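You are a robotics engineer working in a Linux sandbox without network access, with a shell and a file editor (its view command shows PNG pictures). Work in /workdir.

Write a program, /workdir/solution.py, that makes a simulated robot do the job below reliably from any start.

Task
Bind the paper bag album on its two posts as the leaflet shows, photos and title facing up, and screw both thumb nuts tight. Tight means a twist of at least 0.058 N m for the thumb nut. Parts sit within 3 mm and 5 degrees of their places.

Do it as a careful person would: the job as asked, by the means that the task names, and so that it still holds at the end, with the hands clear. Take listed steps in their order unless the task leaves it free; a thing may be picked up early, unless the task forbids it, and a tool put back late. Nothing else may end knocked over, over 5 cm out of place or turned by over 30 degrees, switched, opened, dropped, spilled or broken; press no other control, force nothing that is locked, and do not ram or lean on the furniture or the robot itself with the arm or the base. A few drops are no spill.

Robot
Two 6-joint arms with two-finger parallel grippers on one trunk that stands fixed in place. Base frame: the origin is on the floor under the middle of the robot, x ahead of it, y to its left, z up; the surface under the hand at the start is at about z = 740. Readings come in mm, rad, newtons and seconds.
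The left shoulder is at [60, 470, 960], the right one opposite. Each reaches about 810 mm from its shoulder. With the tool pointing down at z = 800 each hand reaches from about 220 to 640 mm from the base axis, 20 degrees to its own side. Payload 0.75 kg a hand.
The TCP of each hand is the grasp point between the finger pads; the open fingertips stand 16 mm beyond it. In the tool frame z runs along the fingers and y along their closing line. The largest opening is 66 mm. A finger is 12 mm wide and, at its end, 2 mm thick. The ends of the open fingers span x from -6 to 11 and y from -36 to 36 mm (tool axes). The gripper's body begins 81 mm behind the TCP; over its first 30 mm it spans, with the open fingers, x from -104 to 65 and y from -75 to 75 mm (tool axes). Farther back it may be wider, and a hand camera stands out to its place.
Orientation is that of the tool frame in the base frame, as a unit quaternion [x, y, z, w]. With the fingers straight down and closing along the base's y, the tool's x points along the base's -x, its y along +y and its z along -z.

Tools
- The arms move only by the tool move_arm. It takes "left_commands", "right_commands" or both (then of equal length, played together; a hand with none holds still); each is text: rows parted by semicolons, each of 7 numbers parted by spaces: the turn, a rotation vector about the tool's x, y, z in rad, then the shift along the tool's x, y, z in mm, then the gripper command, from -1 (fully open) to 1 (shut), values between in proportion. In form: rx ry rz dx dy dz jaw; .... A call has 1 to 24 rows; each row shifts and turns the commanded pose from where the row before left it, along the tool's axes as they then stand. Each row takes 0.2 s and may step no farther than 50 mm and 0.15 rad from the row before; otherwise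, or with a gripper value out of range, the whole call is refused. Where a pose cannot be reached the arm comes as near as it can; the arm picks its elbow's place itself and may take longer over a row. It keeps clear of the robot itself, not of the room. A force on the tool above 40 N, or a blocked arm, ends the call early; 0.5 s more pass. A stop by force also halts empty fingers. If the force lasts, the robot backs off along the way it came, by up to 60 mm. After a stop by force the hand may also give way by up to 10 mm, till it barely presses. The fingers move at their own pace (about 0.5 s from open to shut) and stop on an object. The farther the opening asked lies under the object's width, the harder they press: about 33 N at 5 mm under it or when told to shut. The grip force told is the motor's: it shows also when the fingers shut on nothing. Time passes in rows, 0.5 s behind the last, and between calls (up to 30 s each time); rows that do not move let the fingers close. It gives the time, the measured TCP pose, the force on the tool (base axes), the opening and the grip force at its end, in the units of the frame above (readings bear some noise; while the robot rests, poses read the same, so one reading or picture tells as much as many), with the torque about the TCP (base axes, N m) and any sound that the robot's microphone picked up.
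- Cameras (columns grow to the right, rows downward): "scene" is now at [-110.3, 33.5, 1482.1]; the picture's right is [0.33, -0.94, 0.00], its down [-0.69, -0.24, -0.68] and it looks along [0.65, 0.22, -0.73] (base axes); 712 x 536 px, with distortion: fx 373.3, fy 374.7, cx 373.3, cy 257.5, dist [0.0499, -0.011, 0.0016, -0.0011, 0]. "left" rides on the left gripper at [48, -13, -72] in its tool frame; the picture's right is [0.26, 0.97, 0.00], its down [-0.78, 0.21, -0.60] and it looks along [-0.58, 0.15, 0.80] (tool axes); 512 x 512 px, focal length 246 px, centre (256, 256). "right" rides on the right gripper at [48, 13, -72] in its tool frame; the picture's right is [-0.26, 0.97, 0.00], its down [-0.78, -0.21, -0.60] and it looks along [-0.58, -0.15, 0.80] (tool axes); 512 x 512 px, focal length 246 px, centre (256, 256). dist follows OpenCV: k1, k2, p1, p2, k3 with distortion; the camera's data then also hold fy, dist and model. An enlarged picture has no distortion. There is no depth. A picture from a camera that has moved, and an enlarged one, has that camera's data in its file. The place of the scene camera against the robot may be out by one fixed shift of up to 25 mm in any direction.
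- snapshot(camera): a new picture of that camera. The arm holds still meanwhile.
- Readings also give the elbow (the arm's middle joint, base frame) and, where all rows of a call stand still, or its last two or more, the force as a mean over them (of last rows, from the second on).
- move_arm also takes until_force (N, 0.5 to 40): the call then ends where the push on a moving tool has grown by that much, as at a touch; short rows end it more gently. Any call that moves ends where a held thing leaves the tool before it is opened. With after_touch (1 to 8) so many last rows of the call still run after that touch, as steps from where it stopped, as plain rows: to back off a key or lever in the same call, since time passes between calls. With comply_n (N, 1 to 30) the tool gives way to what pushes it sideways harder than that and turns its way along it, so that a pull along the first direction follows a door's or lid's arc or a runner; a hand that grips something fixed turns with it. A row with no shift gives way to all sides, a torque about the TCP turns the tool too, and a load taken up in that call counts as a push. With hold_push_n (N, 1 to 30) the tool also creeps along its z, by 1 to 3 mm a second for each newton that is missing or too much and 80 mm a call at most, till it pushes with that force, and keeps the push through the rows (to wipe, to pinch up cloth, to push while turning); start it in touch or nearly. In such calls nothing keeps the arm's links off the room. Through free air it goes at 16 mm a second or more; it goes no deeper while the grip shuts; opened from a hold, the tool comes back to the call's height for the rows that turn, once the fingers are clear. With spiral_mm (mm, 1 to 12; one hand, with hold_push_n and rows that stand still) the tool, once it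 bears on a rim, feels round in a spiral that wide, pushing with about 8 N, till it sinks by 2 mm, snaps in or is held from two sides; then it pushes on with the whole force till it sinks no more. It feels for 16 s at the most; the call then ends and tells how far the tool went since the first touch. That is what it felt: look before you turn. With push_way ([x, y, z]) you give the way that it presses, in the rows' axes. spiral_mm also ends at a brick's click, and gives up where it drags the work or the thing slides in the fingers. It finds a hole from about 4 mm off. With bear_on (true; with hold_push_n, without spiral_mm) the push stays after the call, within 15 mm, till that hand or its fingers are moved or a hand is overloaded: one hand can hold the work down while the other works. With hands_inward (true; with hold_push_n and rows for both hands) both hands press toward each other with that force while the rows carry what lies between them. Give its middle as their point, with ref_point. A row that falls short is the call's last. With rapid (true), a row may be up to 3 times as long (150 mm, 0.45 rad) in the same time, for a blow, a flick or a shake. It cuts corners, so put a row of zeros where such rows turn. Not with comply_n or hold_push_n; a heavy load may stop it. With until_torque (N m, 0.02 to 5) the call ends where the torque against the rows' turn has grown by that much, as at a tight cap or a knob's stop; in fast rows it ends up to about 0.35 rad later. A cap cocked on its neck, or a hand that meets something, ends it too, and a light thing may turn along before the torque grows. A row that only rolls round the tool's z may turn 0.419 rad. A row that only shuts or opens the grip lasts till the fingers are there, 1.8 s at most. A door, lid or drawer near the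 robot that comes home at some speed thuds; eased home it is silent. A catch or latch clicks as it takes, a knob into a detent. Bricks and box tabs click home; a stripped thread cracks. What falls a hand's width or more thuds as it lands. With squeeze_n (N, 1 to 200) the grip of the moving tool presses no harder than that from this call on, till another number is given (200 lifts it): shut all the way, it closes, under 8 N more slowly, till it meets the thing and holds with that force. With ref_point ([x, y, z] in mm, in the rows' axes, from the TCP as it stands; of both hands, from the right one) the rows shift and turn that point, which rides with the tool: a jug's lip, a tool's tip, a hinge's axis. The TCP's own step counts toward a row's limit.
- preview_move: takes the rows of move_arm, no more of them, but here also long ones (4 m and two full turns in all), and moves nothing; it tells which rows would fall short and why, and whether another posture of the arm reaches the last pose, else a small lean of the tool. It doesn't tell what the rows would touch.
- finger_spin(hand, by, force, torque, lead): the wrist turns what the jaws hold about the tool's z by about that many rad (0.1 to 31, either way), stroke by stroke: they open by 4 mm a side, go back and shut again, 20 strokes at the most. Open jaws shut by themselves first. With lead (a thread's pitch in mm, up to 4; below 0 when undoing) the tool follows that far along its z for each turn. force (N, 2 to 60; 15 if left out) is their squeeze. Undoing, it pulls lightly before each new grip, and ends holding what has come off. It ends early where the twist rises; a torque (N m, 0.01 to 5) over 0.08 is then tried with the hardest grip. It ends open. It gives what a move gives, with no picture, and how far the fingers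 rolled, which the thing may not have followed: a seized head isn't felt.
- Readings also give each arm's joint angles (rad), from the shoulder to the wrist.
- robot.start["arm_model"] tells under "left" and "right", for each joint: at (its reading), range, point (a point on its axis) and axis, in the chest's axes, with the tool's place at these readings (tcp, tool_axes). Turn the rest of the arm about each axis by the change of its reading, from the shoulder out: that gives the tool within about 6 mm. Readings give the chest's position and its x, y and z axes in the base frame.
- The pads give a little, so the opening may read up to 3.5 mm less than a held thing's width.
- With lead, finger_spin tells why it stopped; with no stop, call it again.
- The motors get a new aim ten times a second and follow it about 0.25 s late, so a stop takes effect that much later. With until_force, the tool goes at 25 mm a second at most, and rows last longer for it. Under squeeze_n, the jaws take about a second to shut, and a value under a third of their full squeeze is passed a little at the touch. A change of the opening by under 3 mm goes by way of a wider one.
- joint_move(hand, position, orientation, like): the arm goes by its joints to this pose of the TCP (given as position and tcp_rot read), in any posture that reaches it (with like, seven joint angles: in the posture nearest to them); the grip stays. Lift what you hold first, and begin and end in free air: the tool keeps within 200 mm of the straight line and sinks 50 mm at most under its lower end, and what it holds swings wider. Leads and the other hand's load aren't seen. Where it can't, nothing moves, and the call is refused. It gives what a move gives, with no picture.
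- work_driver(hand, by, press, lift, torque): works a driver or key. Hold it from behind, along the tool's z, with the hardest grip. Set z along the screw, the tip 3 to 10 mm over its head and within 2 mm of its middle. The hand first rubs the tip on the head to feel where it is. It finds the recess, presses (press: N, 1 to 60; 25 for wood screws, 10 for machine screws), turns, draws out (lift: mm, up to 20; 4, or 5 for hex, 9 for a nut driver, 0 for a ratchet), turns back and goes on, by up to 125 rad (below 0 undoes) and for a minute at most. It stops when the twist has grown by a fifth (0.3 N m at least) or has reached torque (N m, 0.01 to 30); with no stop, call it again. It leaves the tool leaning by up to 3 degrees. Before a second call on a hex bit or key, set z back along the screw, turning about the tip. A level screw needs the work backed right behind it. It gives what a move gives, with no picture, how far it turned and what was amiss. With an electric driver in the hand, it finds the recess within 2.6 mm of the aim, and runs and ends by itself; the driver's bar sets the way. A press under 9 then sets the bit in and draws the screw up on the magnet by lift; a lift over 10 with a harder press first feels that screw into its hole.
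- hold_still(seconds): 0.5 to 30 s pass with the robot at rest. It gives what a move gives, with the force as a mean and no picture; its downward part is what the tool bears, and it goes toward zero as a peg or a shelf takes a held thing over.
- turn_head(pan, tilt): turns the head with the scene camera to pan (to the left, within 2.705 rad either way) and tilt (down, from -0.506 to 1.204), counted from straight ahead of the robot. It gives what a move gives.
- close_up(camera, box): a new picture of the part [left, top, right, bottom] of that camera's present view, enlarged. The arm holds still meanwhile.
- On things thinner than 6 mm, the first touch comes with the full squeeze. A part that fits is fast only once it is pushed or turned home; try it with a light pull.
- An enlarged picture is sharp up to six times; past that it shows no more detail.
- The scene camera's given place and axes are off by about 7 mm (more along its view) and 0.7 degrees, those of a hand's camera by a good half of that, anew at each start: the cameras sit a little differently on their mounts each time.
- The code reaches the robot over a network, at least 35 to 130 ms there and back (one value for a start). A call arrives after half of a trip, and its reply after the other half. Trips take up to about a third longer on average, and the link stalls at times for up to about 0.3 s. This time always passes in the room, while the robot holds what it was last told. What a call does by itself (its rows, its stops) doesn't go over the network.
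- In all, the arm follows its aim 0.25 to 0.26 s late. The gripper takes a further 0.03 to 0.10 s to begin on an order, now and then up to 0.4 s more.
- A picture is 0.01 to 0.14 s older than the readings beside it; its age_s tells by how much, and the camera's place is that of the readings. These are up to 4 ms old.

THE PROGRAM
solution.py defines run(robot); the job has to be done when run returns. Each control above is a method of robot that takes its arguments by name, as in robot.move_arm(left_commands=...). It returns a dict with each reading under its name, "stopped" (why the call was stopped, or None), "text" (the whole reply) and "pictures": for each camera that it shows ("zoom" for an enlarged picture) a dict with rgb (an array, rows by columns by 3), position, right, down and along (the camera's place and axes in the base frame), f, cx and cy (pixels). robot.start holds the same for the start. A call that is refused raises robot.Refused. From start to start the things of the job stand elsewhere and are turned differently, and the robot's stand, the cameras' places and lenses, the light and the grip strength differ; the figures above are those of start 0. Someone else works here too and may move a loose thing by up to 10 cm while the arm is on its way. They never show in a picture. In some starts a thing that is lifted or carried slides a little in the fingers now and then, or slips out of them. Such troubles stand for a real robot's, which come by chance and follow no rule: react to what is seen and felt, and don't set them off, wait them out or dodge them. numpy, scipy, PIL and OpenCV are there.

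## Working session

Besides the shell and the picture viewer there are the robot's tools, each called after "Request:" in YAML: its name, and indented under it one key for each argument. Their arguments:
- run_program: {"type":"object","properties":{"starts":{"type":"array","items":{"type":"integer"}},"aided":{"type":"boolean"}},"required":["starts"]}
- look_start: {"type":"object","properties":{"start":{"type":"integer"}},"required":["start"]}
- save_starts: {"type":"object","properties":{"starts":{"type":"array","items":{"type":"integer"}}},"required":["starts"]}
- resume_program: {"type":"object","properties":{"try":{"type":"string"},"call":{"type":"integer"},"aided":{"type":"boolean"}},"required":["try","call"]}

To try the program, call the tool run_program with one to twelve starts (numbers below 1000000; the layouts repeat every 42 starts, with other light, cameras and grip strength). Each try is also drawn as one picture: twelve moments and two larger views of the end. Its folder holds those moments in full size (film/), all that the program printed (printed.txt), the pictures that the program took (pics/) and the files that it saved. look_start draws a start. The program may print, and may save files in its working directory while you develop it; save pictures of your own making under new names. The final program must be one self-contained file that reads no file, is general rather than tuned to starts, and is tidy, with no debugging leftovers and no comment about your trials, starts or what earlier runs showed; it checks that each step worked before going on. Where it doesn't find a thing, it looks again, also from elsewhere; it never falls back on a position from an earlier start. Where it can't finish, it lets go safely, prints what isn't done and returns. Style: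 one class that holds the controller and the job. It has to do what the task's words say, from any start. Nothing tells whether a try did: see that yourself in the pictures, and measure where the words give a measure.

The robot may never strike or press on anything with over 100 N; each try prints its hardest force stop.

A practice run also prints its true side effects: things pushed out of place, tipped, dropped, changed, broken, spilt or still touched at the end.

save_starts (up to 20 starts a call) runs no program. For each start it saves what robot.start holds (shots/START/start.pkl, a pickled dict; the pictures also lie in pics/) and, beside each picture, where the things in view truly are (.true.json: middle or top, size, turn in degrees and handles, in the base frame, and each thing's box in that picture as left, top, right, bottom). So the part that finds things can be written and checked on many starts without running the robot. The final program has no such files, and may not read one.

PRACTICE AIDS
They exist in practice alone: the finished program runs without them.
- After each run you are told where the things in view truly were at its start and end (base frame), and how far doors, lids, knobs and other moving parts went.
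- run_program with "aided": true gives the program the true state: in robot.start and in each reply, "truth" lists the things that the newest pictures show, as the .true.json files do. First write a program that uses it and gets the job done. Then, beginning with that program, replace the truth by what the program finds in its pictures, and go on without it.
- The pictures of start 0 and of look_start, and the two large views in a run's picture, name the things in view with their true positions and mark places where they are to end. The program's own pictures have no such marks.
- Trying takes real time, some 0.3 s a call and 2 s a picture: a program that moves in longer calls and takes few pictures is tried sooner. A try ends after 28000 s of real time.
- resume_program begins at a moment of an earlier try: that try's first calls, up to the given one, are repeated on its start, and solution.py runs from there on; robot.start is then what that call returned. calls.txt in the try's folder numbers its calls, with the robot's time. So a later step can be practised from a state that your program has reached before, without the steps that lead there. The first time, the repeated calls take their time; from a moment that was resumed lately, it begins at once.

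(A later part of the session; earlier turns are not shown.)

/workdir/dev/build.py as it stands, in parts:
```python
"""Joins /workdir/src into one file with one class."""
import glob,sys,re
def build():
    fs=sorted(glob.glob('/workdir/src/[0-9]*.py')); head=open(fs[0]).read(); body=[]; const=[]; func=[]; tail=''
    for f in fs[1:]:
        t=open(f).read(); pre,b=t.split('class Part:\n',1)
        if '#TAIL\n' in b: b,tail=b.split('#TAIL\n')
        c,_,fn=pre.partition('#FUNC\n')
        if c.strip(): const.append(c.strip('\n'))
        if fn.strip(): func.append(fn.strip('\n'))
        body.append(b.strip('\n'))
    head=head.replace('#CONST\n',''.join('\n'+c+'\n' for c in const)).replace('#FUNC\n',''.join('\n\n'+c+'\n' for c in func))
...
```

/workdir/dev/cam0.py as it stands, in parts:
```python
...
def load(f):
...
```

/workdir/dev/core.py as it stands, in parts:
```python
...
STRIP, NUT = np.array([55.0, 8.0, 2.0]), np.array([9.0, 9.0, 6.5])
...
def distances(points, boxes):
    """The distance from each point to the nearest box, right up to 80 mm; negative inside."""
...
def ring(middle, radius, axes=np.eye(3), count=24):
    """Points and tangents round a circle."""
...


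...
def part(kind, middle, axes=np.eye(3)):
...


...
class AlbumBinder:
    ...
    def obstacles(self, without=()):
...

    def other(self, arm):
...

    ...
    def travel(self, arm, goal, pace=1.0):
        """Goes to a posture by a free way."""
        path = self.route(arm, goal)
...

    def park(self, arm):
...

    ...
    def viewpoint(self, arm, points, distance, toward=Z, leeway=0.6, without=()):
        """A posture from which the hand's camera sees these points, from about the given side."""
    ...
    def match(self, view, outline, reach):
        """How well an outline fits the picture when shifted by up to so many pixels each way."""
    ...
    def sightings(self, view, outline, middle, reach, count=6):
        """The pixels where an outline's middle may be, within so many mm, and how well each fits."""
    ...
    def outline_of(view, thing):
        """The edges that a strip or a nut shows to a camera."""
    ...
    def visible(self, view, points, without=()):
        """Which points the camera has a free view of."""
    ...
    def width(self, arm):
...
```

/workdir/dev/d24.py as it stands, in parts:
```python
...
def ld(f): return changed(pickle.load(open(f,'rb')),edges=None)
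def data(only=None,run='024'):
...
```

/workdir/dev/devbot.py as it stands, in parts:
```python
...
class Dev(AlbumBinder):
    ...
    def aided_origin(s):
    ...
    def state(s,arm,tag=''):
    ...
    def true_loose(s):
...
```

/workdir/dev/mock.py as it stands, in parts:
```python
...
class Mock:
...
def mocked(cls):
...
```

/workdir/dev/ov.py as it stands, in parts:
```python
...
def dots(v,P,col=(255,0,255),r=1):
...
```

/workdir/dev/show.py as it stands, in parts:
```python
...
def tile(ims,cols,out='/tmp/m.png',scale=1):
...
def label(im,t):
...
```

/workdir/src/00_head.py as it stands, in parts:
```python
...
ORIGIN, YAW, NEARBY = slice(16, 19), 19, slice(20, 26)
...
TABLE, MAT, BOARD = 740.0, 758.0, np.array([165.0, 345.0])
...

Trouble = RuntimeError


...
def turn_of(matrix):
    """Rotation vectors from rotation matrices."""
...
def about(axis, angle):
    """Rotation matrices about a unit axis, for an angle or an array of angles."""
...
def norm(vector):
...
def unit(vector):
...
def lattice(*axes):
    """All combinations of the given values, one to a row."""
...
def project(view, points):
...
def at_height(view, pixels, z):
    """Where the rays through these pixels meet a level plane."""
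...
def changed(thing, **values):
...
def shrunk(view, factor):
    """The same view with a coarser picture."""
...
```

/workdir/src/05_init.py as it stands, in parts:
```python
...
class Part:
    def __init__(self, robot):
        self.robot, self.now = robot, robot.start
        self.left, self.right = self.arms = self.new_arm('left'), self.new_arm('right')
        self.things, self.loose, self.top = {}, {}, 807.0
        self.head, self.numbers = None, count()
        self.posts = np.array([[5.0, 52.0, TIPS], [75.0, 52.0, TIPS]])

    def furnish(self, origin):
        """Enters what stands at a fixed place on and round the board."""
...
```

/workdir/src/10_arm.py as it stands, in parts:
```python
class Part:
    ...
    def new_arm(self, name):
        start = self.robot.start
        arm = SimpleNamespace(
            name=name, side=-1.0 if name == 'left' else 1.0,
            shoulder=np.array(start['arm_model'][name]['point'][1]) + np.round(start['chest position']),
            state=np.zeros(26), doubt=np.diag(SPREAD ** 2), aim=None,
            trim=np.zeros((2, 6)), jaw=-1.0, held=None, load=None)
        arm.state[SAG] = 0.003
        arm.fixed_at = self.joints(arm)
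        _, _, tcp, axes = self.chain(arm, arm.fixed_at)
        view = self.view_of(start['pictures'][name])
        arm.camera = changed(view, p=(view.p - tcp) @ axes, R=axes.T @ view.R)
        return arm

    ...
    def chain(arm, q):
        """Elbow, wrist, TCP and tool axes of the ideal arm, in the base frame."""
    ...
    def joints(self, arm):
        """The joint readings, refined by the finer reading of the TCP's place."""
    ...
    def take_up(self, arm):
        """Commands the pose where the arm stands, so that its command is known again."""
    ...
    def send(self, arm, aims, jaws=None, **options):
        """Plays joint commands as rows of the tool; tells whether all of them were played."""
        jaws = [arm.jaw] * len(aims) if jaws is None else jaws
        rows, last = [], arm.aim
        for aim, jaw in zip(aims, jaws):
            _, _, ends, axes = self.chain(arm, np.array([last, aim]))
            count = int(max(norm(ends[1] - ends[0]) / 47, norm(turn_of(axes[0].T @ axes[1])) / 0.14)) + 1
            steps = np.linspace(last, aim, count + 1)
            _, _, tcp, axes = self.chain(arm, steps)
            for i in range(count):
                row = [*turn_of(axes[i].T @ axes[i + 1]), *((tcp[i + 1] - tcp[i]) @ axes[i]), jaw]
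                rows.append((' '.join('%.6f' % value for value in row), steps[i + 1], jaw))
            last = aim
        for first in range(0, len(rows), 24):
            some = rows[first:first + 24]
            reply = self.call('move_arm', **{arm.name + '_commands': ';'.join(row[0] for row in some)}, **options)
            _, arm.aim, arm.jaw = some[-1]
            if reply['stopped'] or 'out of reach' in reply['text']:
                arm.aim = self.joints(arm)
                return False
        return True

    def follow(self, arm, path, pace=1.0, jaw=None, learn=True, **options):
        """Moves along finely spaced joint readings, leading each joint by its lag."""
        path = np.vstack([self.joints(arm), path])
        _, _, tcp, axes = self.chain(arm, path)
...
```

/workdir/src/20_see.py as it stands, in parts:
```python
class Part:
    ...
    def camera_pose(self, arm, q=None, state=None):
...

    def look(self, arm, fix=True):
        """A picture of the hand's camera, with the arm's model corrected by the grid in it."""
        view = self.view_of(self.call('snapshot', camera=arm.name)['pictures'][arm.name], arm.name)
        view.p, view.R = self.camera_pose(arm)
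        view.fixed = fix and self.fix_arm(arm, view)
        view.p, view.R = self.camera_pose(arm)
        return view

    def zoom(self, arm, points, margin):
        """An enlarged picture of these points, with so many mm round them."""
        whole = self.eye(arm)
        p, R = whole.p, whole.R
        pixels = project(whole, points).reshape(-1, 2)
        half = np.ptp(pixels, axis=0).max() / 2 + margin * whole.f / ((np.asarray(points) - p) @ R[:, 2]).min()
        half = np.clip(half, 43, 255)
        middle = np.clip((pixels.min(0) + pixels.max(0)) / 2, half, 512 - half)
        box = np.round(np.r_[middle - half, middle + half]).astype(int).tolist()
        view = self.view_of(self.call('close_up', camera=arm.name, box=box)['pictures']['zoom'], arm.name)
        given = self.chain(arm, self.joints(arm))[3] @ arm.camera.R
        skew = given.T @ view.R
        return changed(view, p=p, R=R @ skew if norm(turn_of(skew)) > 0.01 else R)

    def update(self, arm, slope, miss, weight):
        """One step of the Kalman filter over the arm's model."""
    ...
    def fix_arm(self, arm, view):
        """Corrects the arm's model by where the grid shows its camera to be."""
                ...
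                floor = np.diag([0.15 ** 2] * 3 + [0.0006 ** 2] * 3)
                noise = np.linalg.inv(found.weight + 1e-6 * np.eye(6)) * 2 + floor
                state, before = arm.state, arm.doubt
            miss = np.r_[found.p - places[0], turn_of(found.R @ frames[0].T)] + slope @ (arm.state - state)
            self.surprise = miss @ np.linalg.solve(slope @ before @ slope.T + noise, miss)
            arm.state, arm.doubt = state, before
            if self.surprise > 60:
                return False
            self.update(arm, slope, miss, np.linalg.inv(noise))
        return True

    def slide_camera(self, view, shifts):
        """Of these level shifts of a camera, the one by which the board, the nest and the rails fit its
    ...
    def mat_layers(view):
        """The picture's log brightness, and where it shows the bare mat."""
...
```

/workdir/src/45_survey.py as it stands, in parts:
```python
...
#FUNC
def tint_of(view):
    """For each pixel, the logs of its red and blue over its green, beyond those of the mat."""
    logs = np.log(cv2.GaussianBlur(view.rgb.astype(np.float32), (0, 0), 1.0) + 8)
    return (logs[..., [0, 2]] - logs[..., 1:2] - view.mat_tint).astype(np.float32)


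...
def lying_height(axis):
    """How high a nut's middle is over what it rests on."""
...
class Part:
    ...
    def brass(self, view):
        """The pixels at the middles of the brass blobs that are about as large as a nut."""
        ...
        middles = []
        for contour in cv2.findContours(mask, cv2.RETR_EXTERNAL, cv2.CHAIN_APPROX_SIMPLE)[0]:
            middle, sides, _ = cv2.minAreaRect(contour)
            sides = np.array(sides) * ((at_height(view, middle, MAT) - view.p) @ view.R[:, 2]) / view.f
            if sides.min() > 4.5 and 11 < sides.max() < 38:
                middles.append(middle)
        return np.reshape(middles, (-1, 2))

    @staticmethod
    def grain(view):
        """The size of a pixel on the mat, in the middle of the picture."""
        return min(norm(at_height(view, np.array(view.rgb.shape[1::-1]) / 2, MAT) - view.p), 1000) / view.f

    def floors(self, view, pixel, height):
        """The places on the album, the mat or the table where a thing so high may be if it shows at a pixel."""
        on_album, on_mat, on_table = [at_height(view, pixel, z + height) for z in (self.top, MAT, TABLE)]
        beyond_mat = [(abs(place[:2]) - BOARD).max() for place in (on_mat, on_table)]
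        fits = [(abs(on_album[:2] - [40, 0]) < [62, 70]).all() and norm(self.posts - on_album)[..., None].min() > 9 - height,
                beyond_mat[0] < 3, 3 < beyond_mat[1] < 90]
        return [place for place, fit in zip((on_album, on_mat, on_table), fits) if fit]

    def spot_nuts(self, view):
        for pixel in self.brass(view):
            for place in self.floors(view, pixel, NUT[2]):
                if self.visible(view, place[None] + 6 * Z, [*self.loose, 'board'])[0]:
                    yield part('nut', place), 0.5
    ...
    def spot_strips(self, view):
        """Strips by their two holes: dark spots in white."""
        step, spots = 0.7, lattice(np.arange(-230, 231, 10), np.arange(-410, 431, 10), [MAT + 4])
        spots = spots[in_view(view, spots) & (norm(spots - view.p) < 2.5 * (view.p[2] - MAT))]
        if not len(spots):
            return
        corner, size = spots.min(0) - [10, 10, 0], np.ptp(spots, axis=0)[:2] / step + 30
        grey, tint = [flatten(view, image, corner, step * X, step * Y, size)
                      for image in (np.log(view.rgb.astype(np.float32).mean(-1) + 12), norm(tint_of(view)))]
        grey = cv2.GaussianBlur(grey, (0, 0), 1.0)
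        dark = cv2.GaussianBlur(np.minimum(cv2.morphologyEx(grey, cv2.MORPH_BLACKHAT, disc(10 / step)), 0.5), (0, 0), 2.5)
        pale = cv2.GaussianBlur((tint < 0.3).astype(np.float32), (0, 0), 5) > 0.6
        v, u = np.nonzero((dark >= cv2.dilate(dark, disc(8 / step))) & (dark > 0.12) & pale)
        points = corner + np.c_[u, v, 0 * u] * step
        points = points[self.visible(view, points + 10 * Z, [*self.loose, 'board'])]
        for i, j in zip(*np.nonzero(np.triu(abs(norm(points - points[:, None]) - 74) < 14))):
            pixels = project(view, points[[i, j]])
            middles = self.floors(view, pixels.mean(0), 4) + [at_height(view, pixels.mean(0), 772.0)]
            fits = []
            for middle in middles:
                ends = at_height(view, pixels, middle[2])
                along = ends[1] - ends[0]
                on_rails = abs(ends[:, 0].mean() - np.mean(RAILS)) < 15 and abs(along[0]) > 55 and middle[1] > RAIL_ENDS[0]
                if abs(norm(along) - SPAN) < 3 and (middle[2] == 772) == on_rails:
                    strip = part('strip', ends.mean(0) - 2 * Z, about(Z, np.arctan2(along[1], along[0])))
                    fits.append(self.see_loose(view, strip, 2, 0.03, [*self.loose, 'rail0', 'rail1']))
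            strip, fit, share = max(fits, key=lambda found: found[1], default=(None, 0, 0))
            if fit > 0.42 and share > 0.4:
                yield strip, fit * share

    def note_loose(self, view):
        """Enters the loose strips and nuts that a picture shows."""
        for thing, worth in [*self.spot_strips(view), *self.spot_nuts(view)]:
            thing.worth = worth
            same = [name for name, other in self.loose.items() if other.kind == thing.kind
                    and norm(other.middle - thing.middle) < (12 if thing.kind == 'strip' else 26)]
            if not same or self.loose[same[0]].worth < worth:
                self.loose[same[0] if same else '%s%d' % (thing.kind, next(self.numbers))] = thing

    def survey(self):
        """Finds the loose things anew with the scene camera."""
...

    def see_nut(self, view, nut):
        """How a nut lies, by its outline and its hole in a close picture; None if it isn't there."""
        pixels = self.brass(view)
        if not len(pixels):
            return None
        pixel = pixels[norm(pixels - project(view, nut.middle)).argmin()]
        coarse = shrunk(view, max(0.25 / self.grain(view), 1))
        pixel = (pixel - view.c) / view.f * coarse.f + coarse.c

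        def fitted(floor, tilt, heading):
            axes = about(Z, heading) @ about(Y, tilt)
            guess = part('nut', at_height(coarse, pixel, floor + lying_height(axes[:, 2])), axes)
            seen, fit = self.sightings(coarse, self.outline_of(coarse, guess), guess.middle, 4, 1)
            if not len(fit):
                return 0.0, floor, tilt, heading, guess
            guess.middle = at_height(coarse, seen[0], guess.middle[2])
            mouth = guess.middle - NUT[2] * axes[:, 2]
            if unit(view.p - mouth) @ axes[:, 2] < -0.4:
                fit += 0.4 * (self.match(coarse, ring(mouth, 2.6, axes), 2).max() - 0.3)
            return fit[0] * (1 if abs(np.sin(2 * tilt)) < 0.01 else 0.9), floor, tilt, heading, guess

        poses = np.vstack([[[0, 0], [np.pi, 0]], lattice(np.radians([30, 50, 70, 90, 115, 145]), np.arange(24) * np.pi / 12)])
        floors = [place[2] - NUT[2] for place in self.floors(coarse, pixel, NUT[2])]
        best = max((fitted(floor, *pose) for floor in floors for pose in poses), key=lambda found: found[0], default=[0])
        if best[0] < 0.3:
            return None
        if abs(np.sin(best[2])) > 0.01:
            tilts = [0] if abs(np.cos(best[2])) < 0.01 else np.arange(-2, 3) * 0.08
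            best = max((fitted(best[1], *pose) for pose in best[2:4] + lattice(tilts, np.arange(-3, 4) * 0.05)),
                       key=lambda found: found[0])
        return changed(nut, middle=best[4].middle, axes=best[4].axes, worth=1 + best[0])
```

```bash
cd /workdir; sed -i '/from itertools import count/d' src/00_head.py; sed -i 's/self.head, self.numbers = None, count()/self.head, self.numbers = None, iter(range(10 ** 6))/' src/05_init.py; python3 dev/build.py
cat > /tmp/t5.py <<'E'
import sys,re; sys.path.insert(0,'/workdir/dev')
from d24 import *
def cmp(b,tr):
    o=[]; tr=list(tr)
    for k,t in b.loose.items():
        c=[x for x in tr if x.kind==t.kind and norm(x.middle-t.middle)<30]
        if not c: o.append('FALSE %s%s'%(t.kind,t.middle.astype(int))); continue
        x=min(c,key=lambda x:norm(x.middle-t.middle)); tr=[y for y in tr if y is not x]
        o.append('%s%.1f/%.2f'%(t.kind[0],norm(x.middle-t.middle),t.worth))
    return o+['MISS %s%s'%(x.kind,x.middle.astype(int)) for x in tr]
ims=[]
for n,d,b,T,H in data():
    t0=time.time(); tr=b.true_loose()
    for t in T: b.note_loose(t)
    print(n,*cmp(b,tr),'%.1fs'%(time.time()-t0))
    b.width=lambda a:66
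    for h in H:
        if not h.fixed: continue
        a=b.left if h.arm=='left' else b.right; b.eye=lambda a,h=h:h
        b.mat_layers(h); b.loose={}; b.note_loose(h); o=[x for x in cmp(b,tr) if 'MISS' not in x]
        if any('FALSE' in x or float(x[1:].split('/')[0])>4 for x in o): print('    hand',*o)
    for l in open(d+'/out.txt'):
        m=re.match(r'(\d+) nut \[(.*)\]',l)
        if m:
            v=ld(glob.glob(d+'/v%04d_*z.pkl'%(int(m[1])+1))[0]); P=np.array(m[2].split(),float); t0=time.time()
            v.mat_tint=[h for h in H if h.arm==v.arm][0].mat_tint
            x=b.see_nut(v,part('nut',P)); y=min(tr,key=lambda t:norm(t.middle-P))
            print('    nut',None if x is None else (x.middle-P,x.axes[:,2],'%.2f'%x.worth),y.axes[:,2],'%.1fs'%(time.time()-t0))
            if x is not None: dots(v,b.outline_of(v,x)[:,0],r=2)
            ims.append(label(cv2.resize(v.rgb,(256,256),interpolation=cv2.INTER_AREA),n))
tile(ims,6)
E
python3 /tmp/t5.py 2>&1 | sed 's/array//g'
```

```text
3 s0.3/0.80 s0.1/0.81 s0.1/0.81 s0.3/0.83 n1.3/0.50 n1.1/0.50 0.9s
    nut (([0.22, 0.48, 0.  ]), ([ 0.,  0., -1.]), '1.62') [ 0.  0. -1.] 0.2s
    nut (([-0.15, -0.08,  0.  ]), ([0., 0., 1.]), '1.49') [0. 0. 1.] 0.2s
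5 s0.2/0.80 s0.1/0.84 n1.0/0.50 s0.1/0.83 s0.1/0.78 n4.8/0.50 0.5s
    hand s0.4/0.70 n17.9/0.50 n0.2/0.50
    nut (([-0.18, -1.29,  0.17]), ([0.17, 0.63, 0.76]), '1.47') [0.61 0.11 0.79] 0.3s
    nut (([-0.  , -0.03,  0.  ]), ([0., 0., 1.]), '1.56') [0. 0. 1.] 0.2s
10 FALSE strip[ 52 -73 760] s0.1/0.83 s0.2/0.82 s0.2/0.78 n0.8/0.50 s0.2/0.83 0.6s
    hand FALSE nut[130  10 764]
    nut (([ 0.21, -0.07,  0.  ]), ([0., 0., 1.]), '1.48') [0. 0. 1.] 0.2s
12 s0.1/0.80 s0.3/0.81 s0.2/0.81 n1.0/0.50 s0.1/0.83 MISS nut[176  89 746] 0.5s
    hand s19.8/0.44
    hand s0.2/0.69 s0.1/0.72 n20.6/0.50
    nut (([ 0.08, -0.15,  0.  ]), ([0., 0., 1.]), '1.39') [0. 0. 1.] 0.2s
    nut (([-0.33,  0.93,  0.  ]), ([0., 0., 1.]), '1.55') [0. 0. 1.] 0.2s
16 s0.1/0.85 FALSE strip[ 53 -73 760] s0.1/0.83 s0.1/0.84 n0.9/0.50 s0.1/0.81 0.5s
    hand FALSE nut[128  15 764]
    nut (([ 0.4 , -0.19,  0.  ]), ([0., 0., 1.]), '1.55') [0. 0. 1.] 0.2s
17 s0.2/0.85 s0.1/0.82 n1.1/0.50 n4.5/0.50 s0.1/0.85 s0.4/0.78 0.5s
    hand s21.0/0.37 FALSE strip[ 48 288 770] FALSE strip[ 54 306 770] n0.6/0.50
    nut (([ 0.04, -0.6 ,  0.  ]), ([0., 0., 1.]), '1.56') [0. 0. 1.] 0.2s
    nut (([1.22, 1.  , 0.  ]), ([0., 0., 1.]), '1.46') [0. 0. 1.] 0.2s
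20 s0.1/0.84 s0.2/0.36 n0.5/0.50 n1.2/0.50 s0.1/0.84 s0.1/0.83 0.6s
    nut (([-0.04, -0.08,  0.  ]), ([0., 0., 1.]), '1.51') [0. 0. 1.] 0.2s
    nut (([0.65, 0.09, 0.  ]), ([ 0.,  0., -1.]), '1.53') [0. 0. 1.] 0.2s
22 s0.3/0.82 s0.1/0.81 s0.1/0.81 n0.9/0.50 s0.4/0.85 n3.4/0.50 1.1s
    hand FALSE strip[ 210 -113  742] s0.1/0.70 s0.2/0.77
    hand s0.3/0.49 n4.1/0.50 n0.4/0.50
    nut (([0.89, 0.9 , 0.1 ]), ([ 0.1, -1. ,  0. ]), '1.60') [-1.   -0.09  0.  ] 0.3s
    nut (([-0.1 ,  0.02,  0.  ]), ([0., 0., 1.]), '1.54') [0. 0. 1.] 0.4s
25 n0.6/0.50 s0.3/0.81 s0.1/0.84 s0.1/0.78 s0.1/0.78 n20.5/0.50 0.6s
    hand FALSE strip[ 29 -72 760] s0.4/0.70 s0.6/0.69 s19.0/0.44 FALSE strip[ 54 212 770] s0.7/0.63 n0.7/0.50
    hand s0.1/0.76 n4.3/0.50
    nut (([ 0.33, -0.86,  0.1 ]), ([0., 1., 0.]), '1.57') [1. 0. 0.] 0.2s
    nut (([-0.15,  0.21,  0.  ]), ([0., 0., 1.]), '1.47') [0. 0. 1.] 0.2s
27 s0.3/0.58 s0.2/0.84 n0.8/0.50 n0.9/0.50 s0.2/0.85 s0.0/0.83 0.5s
    hand FALSE nut[-206 -106  746]
    nut (([ 0.01, -0.06,  0.  ]), ([0., 0., 1.]), '1.59') [0. 0. 1.] 0.3s
    nut (([-0.09, -0.05,  0.  ]), ([0., 0., 1.]), '1.52') [0. 0. 1.] 0.3s
34 s0.2/0.81 s0.0/0.84 n1.5/0.50 s0.2/0.83 s0.1/0.85 n4.1/0.50 1.0s
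    hand s0.4/0.73 s0.2/0.73 n5.0/0.50
    nut (([0.6 , 0.09, 0.  ]), ([ 0.,  0., -1.]), '1.58') [0. 0. 1.] 0.3s
    nut (([-0.29, -0.73,  0.1 ]), ([0.1, 1. , 0. ]), '1.60') [-0.99  0.14  0.  ] 0.3s
40 n1.2/0.50 s0.1/0.83 s0.3/0.78 n0.8/0.50 FALSE strip[115 229 760] s0.1/0.83 s0.2/0.85 0.7s
    hand s0.5/0.72 FALSE nut[201 201 746] n0.9/0.50
    nut (([0.63, 0.08, 0.  ]), ([ 0.,  0., -1.]), '1.45') [-0. -0. -1.] 0.3s
    nut (([0.02, 0.67, 0.  ]), ([0., 0., 1.]), '1.46') [0. 0. 1.] 0.3s
```

```bash
cd /workdir; python3 - <<'E'
p='/workdir/src/45_survey.py'; s=open(p).read()
s=s.replace('''            if fit > 0.42 and share > 0.4:
                yield strip, fit * share
''','''            if fit > 0.5 and share > 0.4 and self.is_white(view, strip):
                yield strip, fit * share

    def is_white(self, view, strip):
        """Whether a strip's face is evenly pale, and no darker than what lies beside it."""
        points = strip.middle + lattice(np.delete(np.arange(-49, 50, 7), [2, 12]), [-12, -4, 4, 12], [2]) @ strip.axes.T
        seen = self.visible(view, points, [*self.loose, 'rail0', 'rail1']).reshape(-1, 4)[:, 1:3].all(1)
        pixels = project(view, points).reshape(-1, 4, 2).astype(np.float32)
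        grey = np.log(cv2.remap(view.rgb, pixels, None, cv2.INTER_LINEAR).mean(-1) + 12)[seen]
        tint = norm(cv2.remap(tint_of(view), pixels, None, cv2.INTER_LINEAR))[seen]
        good = (tint[:, 1:3] < 0.35).all(1) & (grey[:, 1:3].min(1) > grey[:, [0, 3]].min(1) + 0.04)
        return seen.sum() > 3 and good.mean() > 0.6
''')
s=s.replace('''and norm(other.middle - thing.middle) < (12 if thing.kind == 'strip' else 26)]''','''and norm(other.middle - thing.middle) < 26
                    and (thing.kind == 'nut' or abs((other.middle - thing.middle) @ thing.axes[:, 1]) < 14)]''')
s=s.replace('''            mouth = guess.middle - NUT[2] * axes[:, 2]
            if unit(view.p - mouth) @ axes[:, 2] < -0.4:
                fit += 0.4 * (self.match(coarse, ring(mouth, 2.6, axes), 2).max() - 0.3)
''','''            if unit(view.p - guess.middle) @ axes[:, 2] < -0.5:
                fit += 2 * (min(self.bore(view, guess), 0.15) - 0.06)
''')
s=s.replace('''    def see_nut(self''','''    @staticmethod
    def bore(view, nut):
        """How sharp a step the picture has round the hole in a nut's underside."""
        mouths = nut.middle + lattice(*[np.linspace(-0.9, 0.9, 7)] * 2, [-NUT[2]]) @ nut.axes.T
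        points = mouths[:, None, None] + [ring(0, 2.6 + out, nut.axes)[:, 0] for out in (-0.9, -0.3, 0.3, 0.9)]
        pixels = project(view, points).reshape(-1, 24, 2).astype(np.float32)
        grey = np.log(cv2.remap(view.rgb, pixels, None, cv2.INTER_LINEAR).mean(-1) + 12).reshape(-1, 4, 24)
        return abs(grey[:, 2] - grey[:, 1] - (grey[:, 3] - grey[:, 0]) / 3).mean(1).max()

    def see_nut(self''')
open(p,'w').write(s)
E
python3 dev/build.py; sed -i "s/,y.axes\[:,2\],'%.1fs'/,'bore %.3f'%b.bore(v,changed(x,axes=about(Y,np.pi))),'%.1fs'/" /tmp/t5.py;  python3 /tmp/t5.py 2>&1 | sed 's/array//g'
```

```text
3 s0.3/0.80 s0.1/0.81 s0.1/0.81 s0.3/0.83 n1.3/0.50 n1.1/0.50 1.0s
    nut (([0.22, 0.48, 0.  ]), ([ 0.,  0., -1.]), '1.71') bore 0.484 0.2s
    nut (([-0.15, -0.08,  0.  ]), ([0., 0., 1.]), '1.49') bore 0.016 0.2s
5 s0.2/0.80 s0.1/0.84 n1.0/0.50 s0.1/0.83 s0.1/0.78 n4.8/0.50 0.6s
    hand s0.4/0.70 n17.9/0.50 n0.2/0.50
    nut (([-0.67, -3.85, -4.  ]), ([ 0.,  0., -1.]), '1.54') bore 0.109 0.3s
    nut (([-0.  , -0.03,  0.  ]), ([0., 0., 1.]), '1.56') bore 0.009 0.3s
10 s0.1/0.83 s0.2/0.82 s0.2/0.78 n0.8/0.50 s0.2/0.83 0.8s
    hand FALSE nut[130  10 764]
    nut (([ 0.21, -0.07,  0.  ]), ([0., 0., 1.]), '1.48') bore 0.011 0.3s
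12 s0.1/0.80 s0.3/0.81 s0.2/0.81 n1.0/0.50 s0.1/0.83 MISS nut[176  89 746] 0.8s
    hand s0.2/0.69 s0.1/0.72 n20.6/0.50
    nut (([ 0.08, -0.15,  0.  ]), ([0., 0., 1.]), '1.39') bore 0.014 0.2s
    nut (([-0.33,  0.93,  0.  ]), ([0., 0., 1.]), '1.55') bore 0.034 0.2s
16 s0.1/0.85 s0.1/0.83 s0.1/0.84 n0.9/0.50 s0.1/0.81 0.6s
    hand FALSE nut[128  15 764]
    nut (([ 0.4 , -0.19,  0.  ]), ([0., 0., 1.]), '1.55') bore 0.010 0.3s
17 s0.2/0.85 s0.1/0.82 n1.1/0.50 n4.5/0.50 s0.1/0.85 s0.4/0.78 0.6s
    nut (([ 0.04, -0.6 ,  0.  ]), ([0., 0., 1.]), '1.56') bore 0.010 0.4s
    nut (([1.22, 1.  , 0.  ]), ([0., 0., 1.]), '1.46') bore 0.010 0.4s
20 s0.1/0.84 n0.5/0.50 n1.2/0.50 s0.1/0.84 s0.1/0.83 MISS strip[155 -41 760] 0.8s
    nut (([-0.04, -0.08,  0.  ]), ([0., 0., 1.]), '1.51') bore 0.017 0.2s
    nut (([ 0.18, -0.11,  0.  ]), ([0., 0., 1.]), '1.48') bore 0.016 0.3s
22 s0.3/0.82 s0.1/0.81 s0.1/0.81 n0.9/0.50 s0.4/0.85 n3.4/0.50 1.4s
    hand s0.3/0.49 n4.1/0.50 n0.4/0.50
    nut (([ 0.62,  2.55, -2.2 ]), ([ 0.,  0., -1.]), '1.63') bore 0.154 0.2s
    nut (([-0.1 ,  0.02,  0.  ]), ([0., 0., 1.]), '1.54') bore 0.011 0.3s
25 n0.6/0.50 s0.3/0.81 s0.1/0.84 s0.1/0.78 s0.1/0.78 n20.5/0.50 0.6s
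    hand s0.1/0.76 n4.3/0.50
    nut (([ 0.72,  0.59, -2.2 ]), ([ 0.,  0., -1.]), '1.58') bore 0.215 0.2s
    nut (([-0.15,  0.21,  0.  ]), ([0., 0., 1.]), '1.47') bore 0.066 0.3s
27 s0.3/0.58 s0.2/0.84 n0.8/0.50 n0.9/0.50 s0.2/0.85 s0.0/0.83 0.7s
    hand FALSE nut[-206 -106  746]
    nut (([ 0.01, -0.06,  0.  ]), ([0., 0., 1.]), '1.59') bore 0.013 0.4s
    nut (([-0.09, -0.05,  0.  ]), ([0., 0., 1.]), '1.52') bore 0.020 0.4s
34 s0.2/0.81 s0.0/0.84 n1.5/0.50 s0.2/0.83 s0.1/0.85 n4.1/0.50 1.3s
    hand s0.4/0.73 s0.2/0.73 n5.0/0.50
    nut (([ 0.19, -0.19,  0.  ]), ([0., 0., 1.]), '1.53') bore 0.015 0.3s
    nut (([-0.26, -0.58, -2.2 ]), ([ 0.,  0., -1.]), '1.64') bore 0.139 0.3s
40 n1.2/0.50 s0.1/0.83 s0.3/0.78 n0.8/0.50 s0.1/0.83 s0.2/0.85 0.9s
    hand s0.5/0.72 FALSE nut[201 201 746] n0.9/0.50
    nut (([ 0.51, -1.54,  0.93]), ([-0.02, -0.44, -0.9 ]), '1.59') bore 0.657 0.4s
    nut (([0.02, 0.67, 0.  ]), ([0., 0., 1.]), '1.46') bore 0.009 0.3s
```

```bash
cd /workdir; python3 - <<'E'
p='/workdir/src/45_survey.py'; s=open(p).read()
a=s.index("    def see_nut(self"); 
s=s[:a]+'''    def see_nut(self, view, nut):
        """How a nut lies, by its outline and its hole in a close picture; None if it isn't there."""
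        pixels = self.brass(view)
        if not len(pixels):
            return None
        pixel = pixels[norm(pixels - project(view, nut.middle)).argmin()]
        coarse = shrunk(view, max(0.25 / self.grain(view), 1))

        def fitted(floor, tilt, heading):
            axes = about(Z, heading) @ about(Y, tilt)
            guess = part('nut', at_height(view, pixel, floor + lying_height(axes[:, 2])), axes)
            seen, fit = self.sightings(coarse, self.outline_of(coarse, guess), guess.middle, 4, 1)
            middle = at_height(coarse, seen[0], guess.middle[2]) if len(fit) else guess.middle
            return changed(guess, middle=middle, floor=floor, lie=np.array([tilt, heading]),
                           facing=unit(view.p - middle) @ axes[:, 2],
                           worth=1 + fit.sum() * (1 if abs(np.sin(2 * tilt)) < 0.01 else 0.9))

        def best_of(nuts):
            return max(nuts, key=lambda found: found.worth, default=None)

        lies = np.vstack([[[0, 0], [np.pi, 0]], lattice(np.radians([30, 50, 70, 90, 115, 145]), np.arange(24) * np.pi / 12)])
        nuts = [fitted(place[2] - NUT[2], *lie) for place in self.floors(view, pixel, NUT[2]) for lie in lies]
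        best = best_of(nuts)
        if best is None or best.worth < 1.3:
            return None
        if abs(best.facing) > 0.55:
            open_end = self.bore(view, best_of(found for found in nuts if found.facing < -0.55)) > 0.2
            best = best_of(found for found in nuts if (found.facing < 0) == open_end)
        if abs(np.sin(best.lie[0])) > 0.01:
            tilts = [0] if abs(np.cos(best.lie[0])) < 0.01 else np.arange(-2, 3) * 0.08
            best = best_of(fitted(best.floor, *lie) for lie in best.lie + lattice(tilts, np.arange(-3, 4) * 0.05))
        return best
'''
open(p,'w').write(s)
E
python3 dev/build.py;  python3 /tmp/t5.py 2>&1 | sed 's/array//g' | grep "  nut" | grep -v "0., 0., 1."
cat > /tmp/t6.py <<'E'
import sys; sys.path.insert(0,'/workdir/dev')
from d24 import *
for n in (0,8):
  d='/workdir/runs/023_start%d'%n; b=mocked(Dev)(Mock(n)); b.aided_origin(); b.furnish(b.B)
  h=ld(sorted(glob.glob(d+'/v*_left.pkl'))[1]); b.mat_layers(h); 
  ks=[int(l.split()[0]) for l in open(d+'/out.txt') if 'posts fit' in l]
  for k in ks:
    v=ld(d+'/v%04d_leftz.pkl'%k); v.mat_tint=h.mat_tint; P=lattice(np.arange(20,61,5),[50,52,54],[830])
    px=project(v,P)[None].astype(np.float32); print(n,k,np.median(cv2.remap(tint_of(v),px,None,1)[0],0),np.median(cv2.remap(v.rgb,px,None,1)[0],0))
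E
python3 /tmp/t6.py
```

```text
    nut (([0.22, 0.48, 0.  ]), ([ 0.,  0., -1.]), '1.53') bore 0.484 0.3s
    nut (([-0.18, -1.29,  0.17]), ([0.17, 0.63, 0.76]), '1.47') bore 0.058 0.2s
    nut (([0.89, 0.9 , 0.1 ]), ([ 0.1, -1. ,  0. ]), '1.60') bore 0.144 0.2s
    nut (([ 0.33, -0.86,  0.1 ]), ([0., 1., 0.]), '1.57') bore 0.163 0.3s
    nut (([-0.29, -0.73,  0.1 ]), ([0.1, 1. , 0. ]), '1.60') bore 0.137 0.2s
    nut (([ 0.51, -1.54,  0.93]), ([-0.02, -0.44, -0.9 ]), '1.43') bore 0.657 0.2s
0 34 [ 0.26 -0.05] [76. 57. 49.]
0 47 [ 0.27 -0.58] [192. 145.  70.]
0 86 [ 0.06 -0.04] [203. 192. 168.]
0 101 [ 0.27 -0.57] [190. 143.  70.]
0 139 [ 0.05 -0.04] [208. 198. 173.]
0 150 [ 0.27 -0.57] [205. 155.  77.]
0 190 [ 0.06 -0.04] [210. 198. 173.]
0 220 [ 0.27 -0.58] [190. 143.  70.]
0 263 [ 0.29 -0.06] [88. 65. 55.]
0 266 [ 0.28 -0.06] [92. 68. 58.]
8 35 [ 0.28 -0.06] [124.  85.  66.]
8 47 [ 0.08 -0.49] [255. 219. 108.]
8 84 [-0.06  0.07] [255. 255. 228.]
8 95 [ 0.08 -0.48] [255. 220. 109.]
8 134 [-0.06  0.18] [255. 255. 254.]
8 146 [ 0.07 -0.47] [255. 222. 112.]
8 184 [-0.06  0.07] [255. 255. 227.]
8 199 [ 0.16 -0.47] [255. 202. 102.]
8 238 [-0.06  0.1 ] [255. 255. 234.]
8 250 [ 0.3  -0.08] [131.  89.  67.]
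```

```bash
cd /workdir; python3 - <<'E'
p='/workdir/src/45_survey.py'; s=open(p).read()
s=s.replace('''    def see_nut(self, view, nut):''','''    def see_nut(self, view, name):''')
s=s.replace("project(view, nut.middle)).argmin()]\n        coarse","project(view, self.loose[name].middle)).argmin()]\n        coarse")
s=s.replace('''        lies = np.vstack([[[0, 0], [np.pi, 0]], lattice(np.radians([30, 50, 70, 90, 115, 145]), np.arange(24) * np.pi / 12)])
        nuts = [fitted(place[2] - NUT[2], *lie) for place in self.floors(view, pixel, NUT[2]) for lie in lies]
''','''        nuts = []
        for place in self.floors(view, pixel, NUT[2]):
            may_lean = distances(place, self.obstacles([name, 'table'] + ['board', 'nest', 'stack'] * int(place[2] > MAT))) < 14
            tilts = np.radians([30, 50, 70, 90, 115, 145] if may_lean else [90])
            nuts += [fitted(place[2] - NUT[2], *lie) for lie in [(0, 0), (np.pi, 0), *lattice(tilts, np.arange(24) * np.pi / 12)]]
''')
s=s.replace('''            open_end = self.bore(view, best_of(found for found in nuts if found.facing < -0.55)) > 0.2
''','''            open_end = self.bore(view, best_of(found for found in nuts if found.facing < 0.8 * -abs(best.facing))) > 0.2
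''')
s=s.replace("found.facing < 0.8 * -abs(best.facing))) > 0.2","found.facing < -0.3) or best) > 0.2")
s+='''
    def look_at(self, points, distance, without=(), leeway=0.8):
        """Sets a hand's camera over these points; gives its arm and its picture, or None twice."""
        for arm in sorted(self.arms, key=lambda arm: norm(np.mean(points, 0) + arm.state[ORIGIN] - arm.shoulder)):
            self.park(self.other(arm))
            posture = self.viewpoint(arm, points, distance, Z, leeway, without)
            if posture is not None:
                self.travel(arm, posture)
                return arm, self.look(arm)
        return None, None

    def inspect(self, name):
        """Looks at a nut from close by, to learn how it lies; forgets it if it isn't there."""
        nut = self.loose[name]
        for distance in (130, 200):
            arm, _ = self.look_at([nut.middle + 7 * Z], distance, [name, 'board'])
            if arm is not None:
                nut = self.see_nut(self.zoom(arm, [nut.middle], 34), name)
                break
        if nut is None or nut.worth < 1:
            del self.loose[name]
        else:
            self.loose[name] = nut

    def known(self, kind):
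        return [name for name, thing in self.loose.items() if thing.kind == kind]

    def search(self, kind, needed):
        """Looks for strips or nuts till so many are known: with the scene camera, then wherever that can't see."""
        self.survey()
        for spot in [None, *HIDDEN]:
            if spot is not None:
                arm, view = self.look_at([[*spot, MAT + 8]], 230, self.loose)
                if arm is not None:
                    self.note_loose(view)
            for name in self.known('nut') * (kind == 'nut'):
                if self.loose[name].worth < 1:
                    self.inspect(name)
            if len(self.known(kind)) >= needed:
                return
        if not self.known(kind):
            raise Trouble('no loose %s was found' % kind)
'''
s=s.replace("#FUNC\ndef tint_of","""# Places that the nest, the rack or the board's edge may hide from the scene camera.
HIDDEN = ((145, 10), (165, 160), (150, -140), (110, 350), (-60, 370), (40, -130), (30, -330), (-150, -250), (-170, 60))
#FUNC
def tint_of""")
open(p,'w').write(s)

p='/workdir/src/20_see.py'; s=open(p).read()
s=s.replace('''        view.fixed = fix and self.fix_arm(arm, view)
        view.p, view.R = self.camera_pose(arm)
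        return view''','''        view.fixed = self.fix_arm(arm, view)
        view.p, view.R = self.camera_pose(arm)
        view.mat_tint = arm.camera.mat_tint
        return view''').replace("def look(self, arm, fix=True):","def look(self, arm):")
s=s.replace('''            self.update(arm, slope, miss, np.linalg.inv(noise))
        return True''','''            self.update(arm, slope, miss, np.linalg.inv(noise))
        if found.score > arm.best_score:
            arm.camera.mat_tint, arm.best_score = found.mat_tint, found.score
        return True''')
s=s.replace("return changed(view, p=p, R=R @ skew if norm(turn_of(skew)) > 0.01 else R)","return changed(view, p=p, R=R, mat_tint=arm.camera.mat_tint)")
s=s.replace("""        given = self.chain(arm, self.joints(arm))[3] @ arm.camera.R
        skew = given.T @ view.R
""","")
open(p,'w').write(s)
p='/workdir/src/10_arm.py'; s=open(p).read()
s=s.replace("jaw=-1.0, held=None, load=None)","jaw=-1.0, held=None, load=None, best_score=0.0)")
s=s.replace("R=axes.T @ view.R)\n        return arm","R=axes.T @ view.R, mat_tint=np.zeros(2))\n        return arm")
s=s.replace('''            if reply['stopped'] or 'out of reach' in reply['text']:
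                arm.aim = self.joints(arm)
                return False
        return True
''','''            if reply['stopped'] or 'out of reach' in reply['text']:
                self.take_up(arm)
            if arm.held is not None and self.width(arm) < 0.4 * arm.gripped:
                raise Slipped('the %s slipped out of the fingers' % arm.held.kind)
            if reply['stopped'] or 'out of reach' in reply['text']:
                return False
        return True
''').replace("best_score=0.0)","gripped=0.0, best_score=0.0)")
open(p,'w').write(s)
p='/workdir/src/00_head.py'; s=open(p).read()
s=s.replace("Trouble = RuntimeError\n","Trouble, Slipped = RuntimeError, BufferError\n"); open(p,'w').write(s)
E
python3 - <<'E'
import sys,glob,pickle; sys.path.insert(0,'/workdir/dev')
from ov import *
for f in sorted(glob.glob('/workdir/runs/024_start3/v*left*.pkl'))[-4:]:
    v=pickle.load(open(f,'rb')); print(f[-16:],v.c,v.f,turn_of(v.tool[1].T@v.R))
E
```

```text
3/v0024_left.pkl [255.5 255.5] 246.2 [-0.54571558 -0.42080574  1.26012997]
/v0025_leftz.pkl [148.3 577. ] 1465.5 [-0.54571558 -0.42080574  1.26012997]
3/v0028_left.pkl [255.5 255.5] 246.2 [-0.54421566 -0.4216158   1.25960393]
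/v0029_leftz.pkl [200.5 956.5] 1177.8 [-0.54421566 -0.4216158   1.25960393]
```

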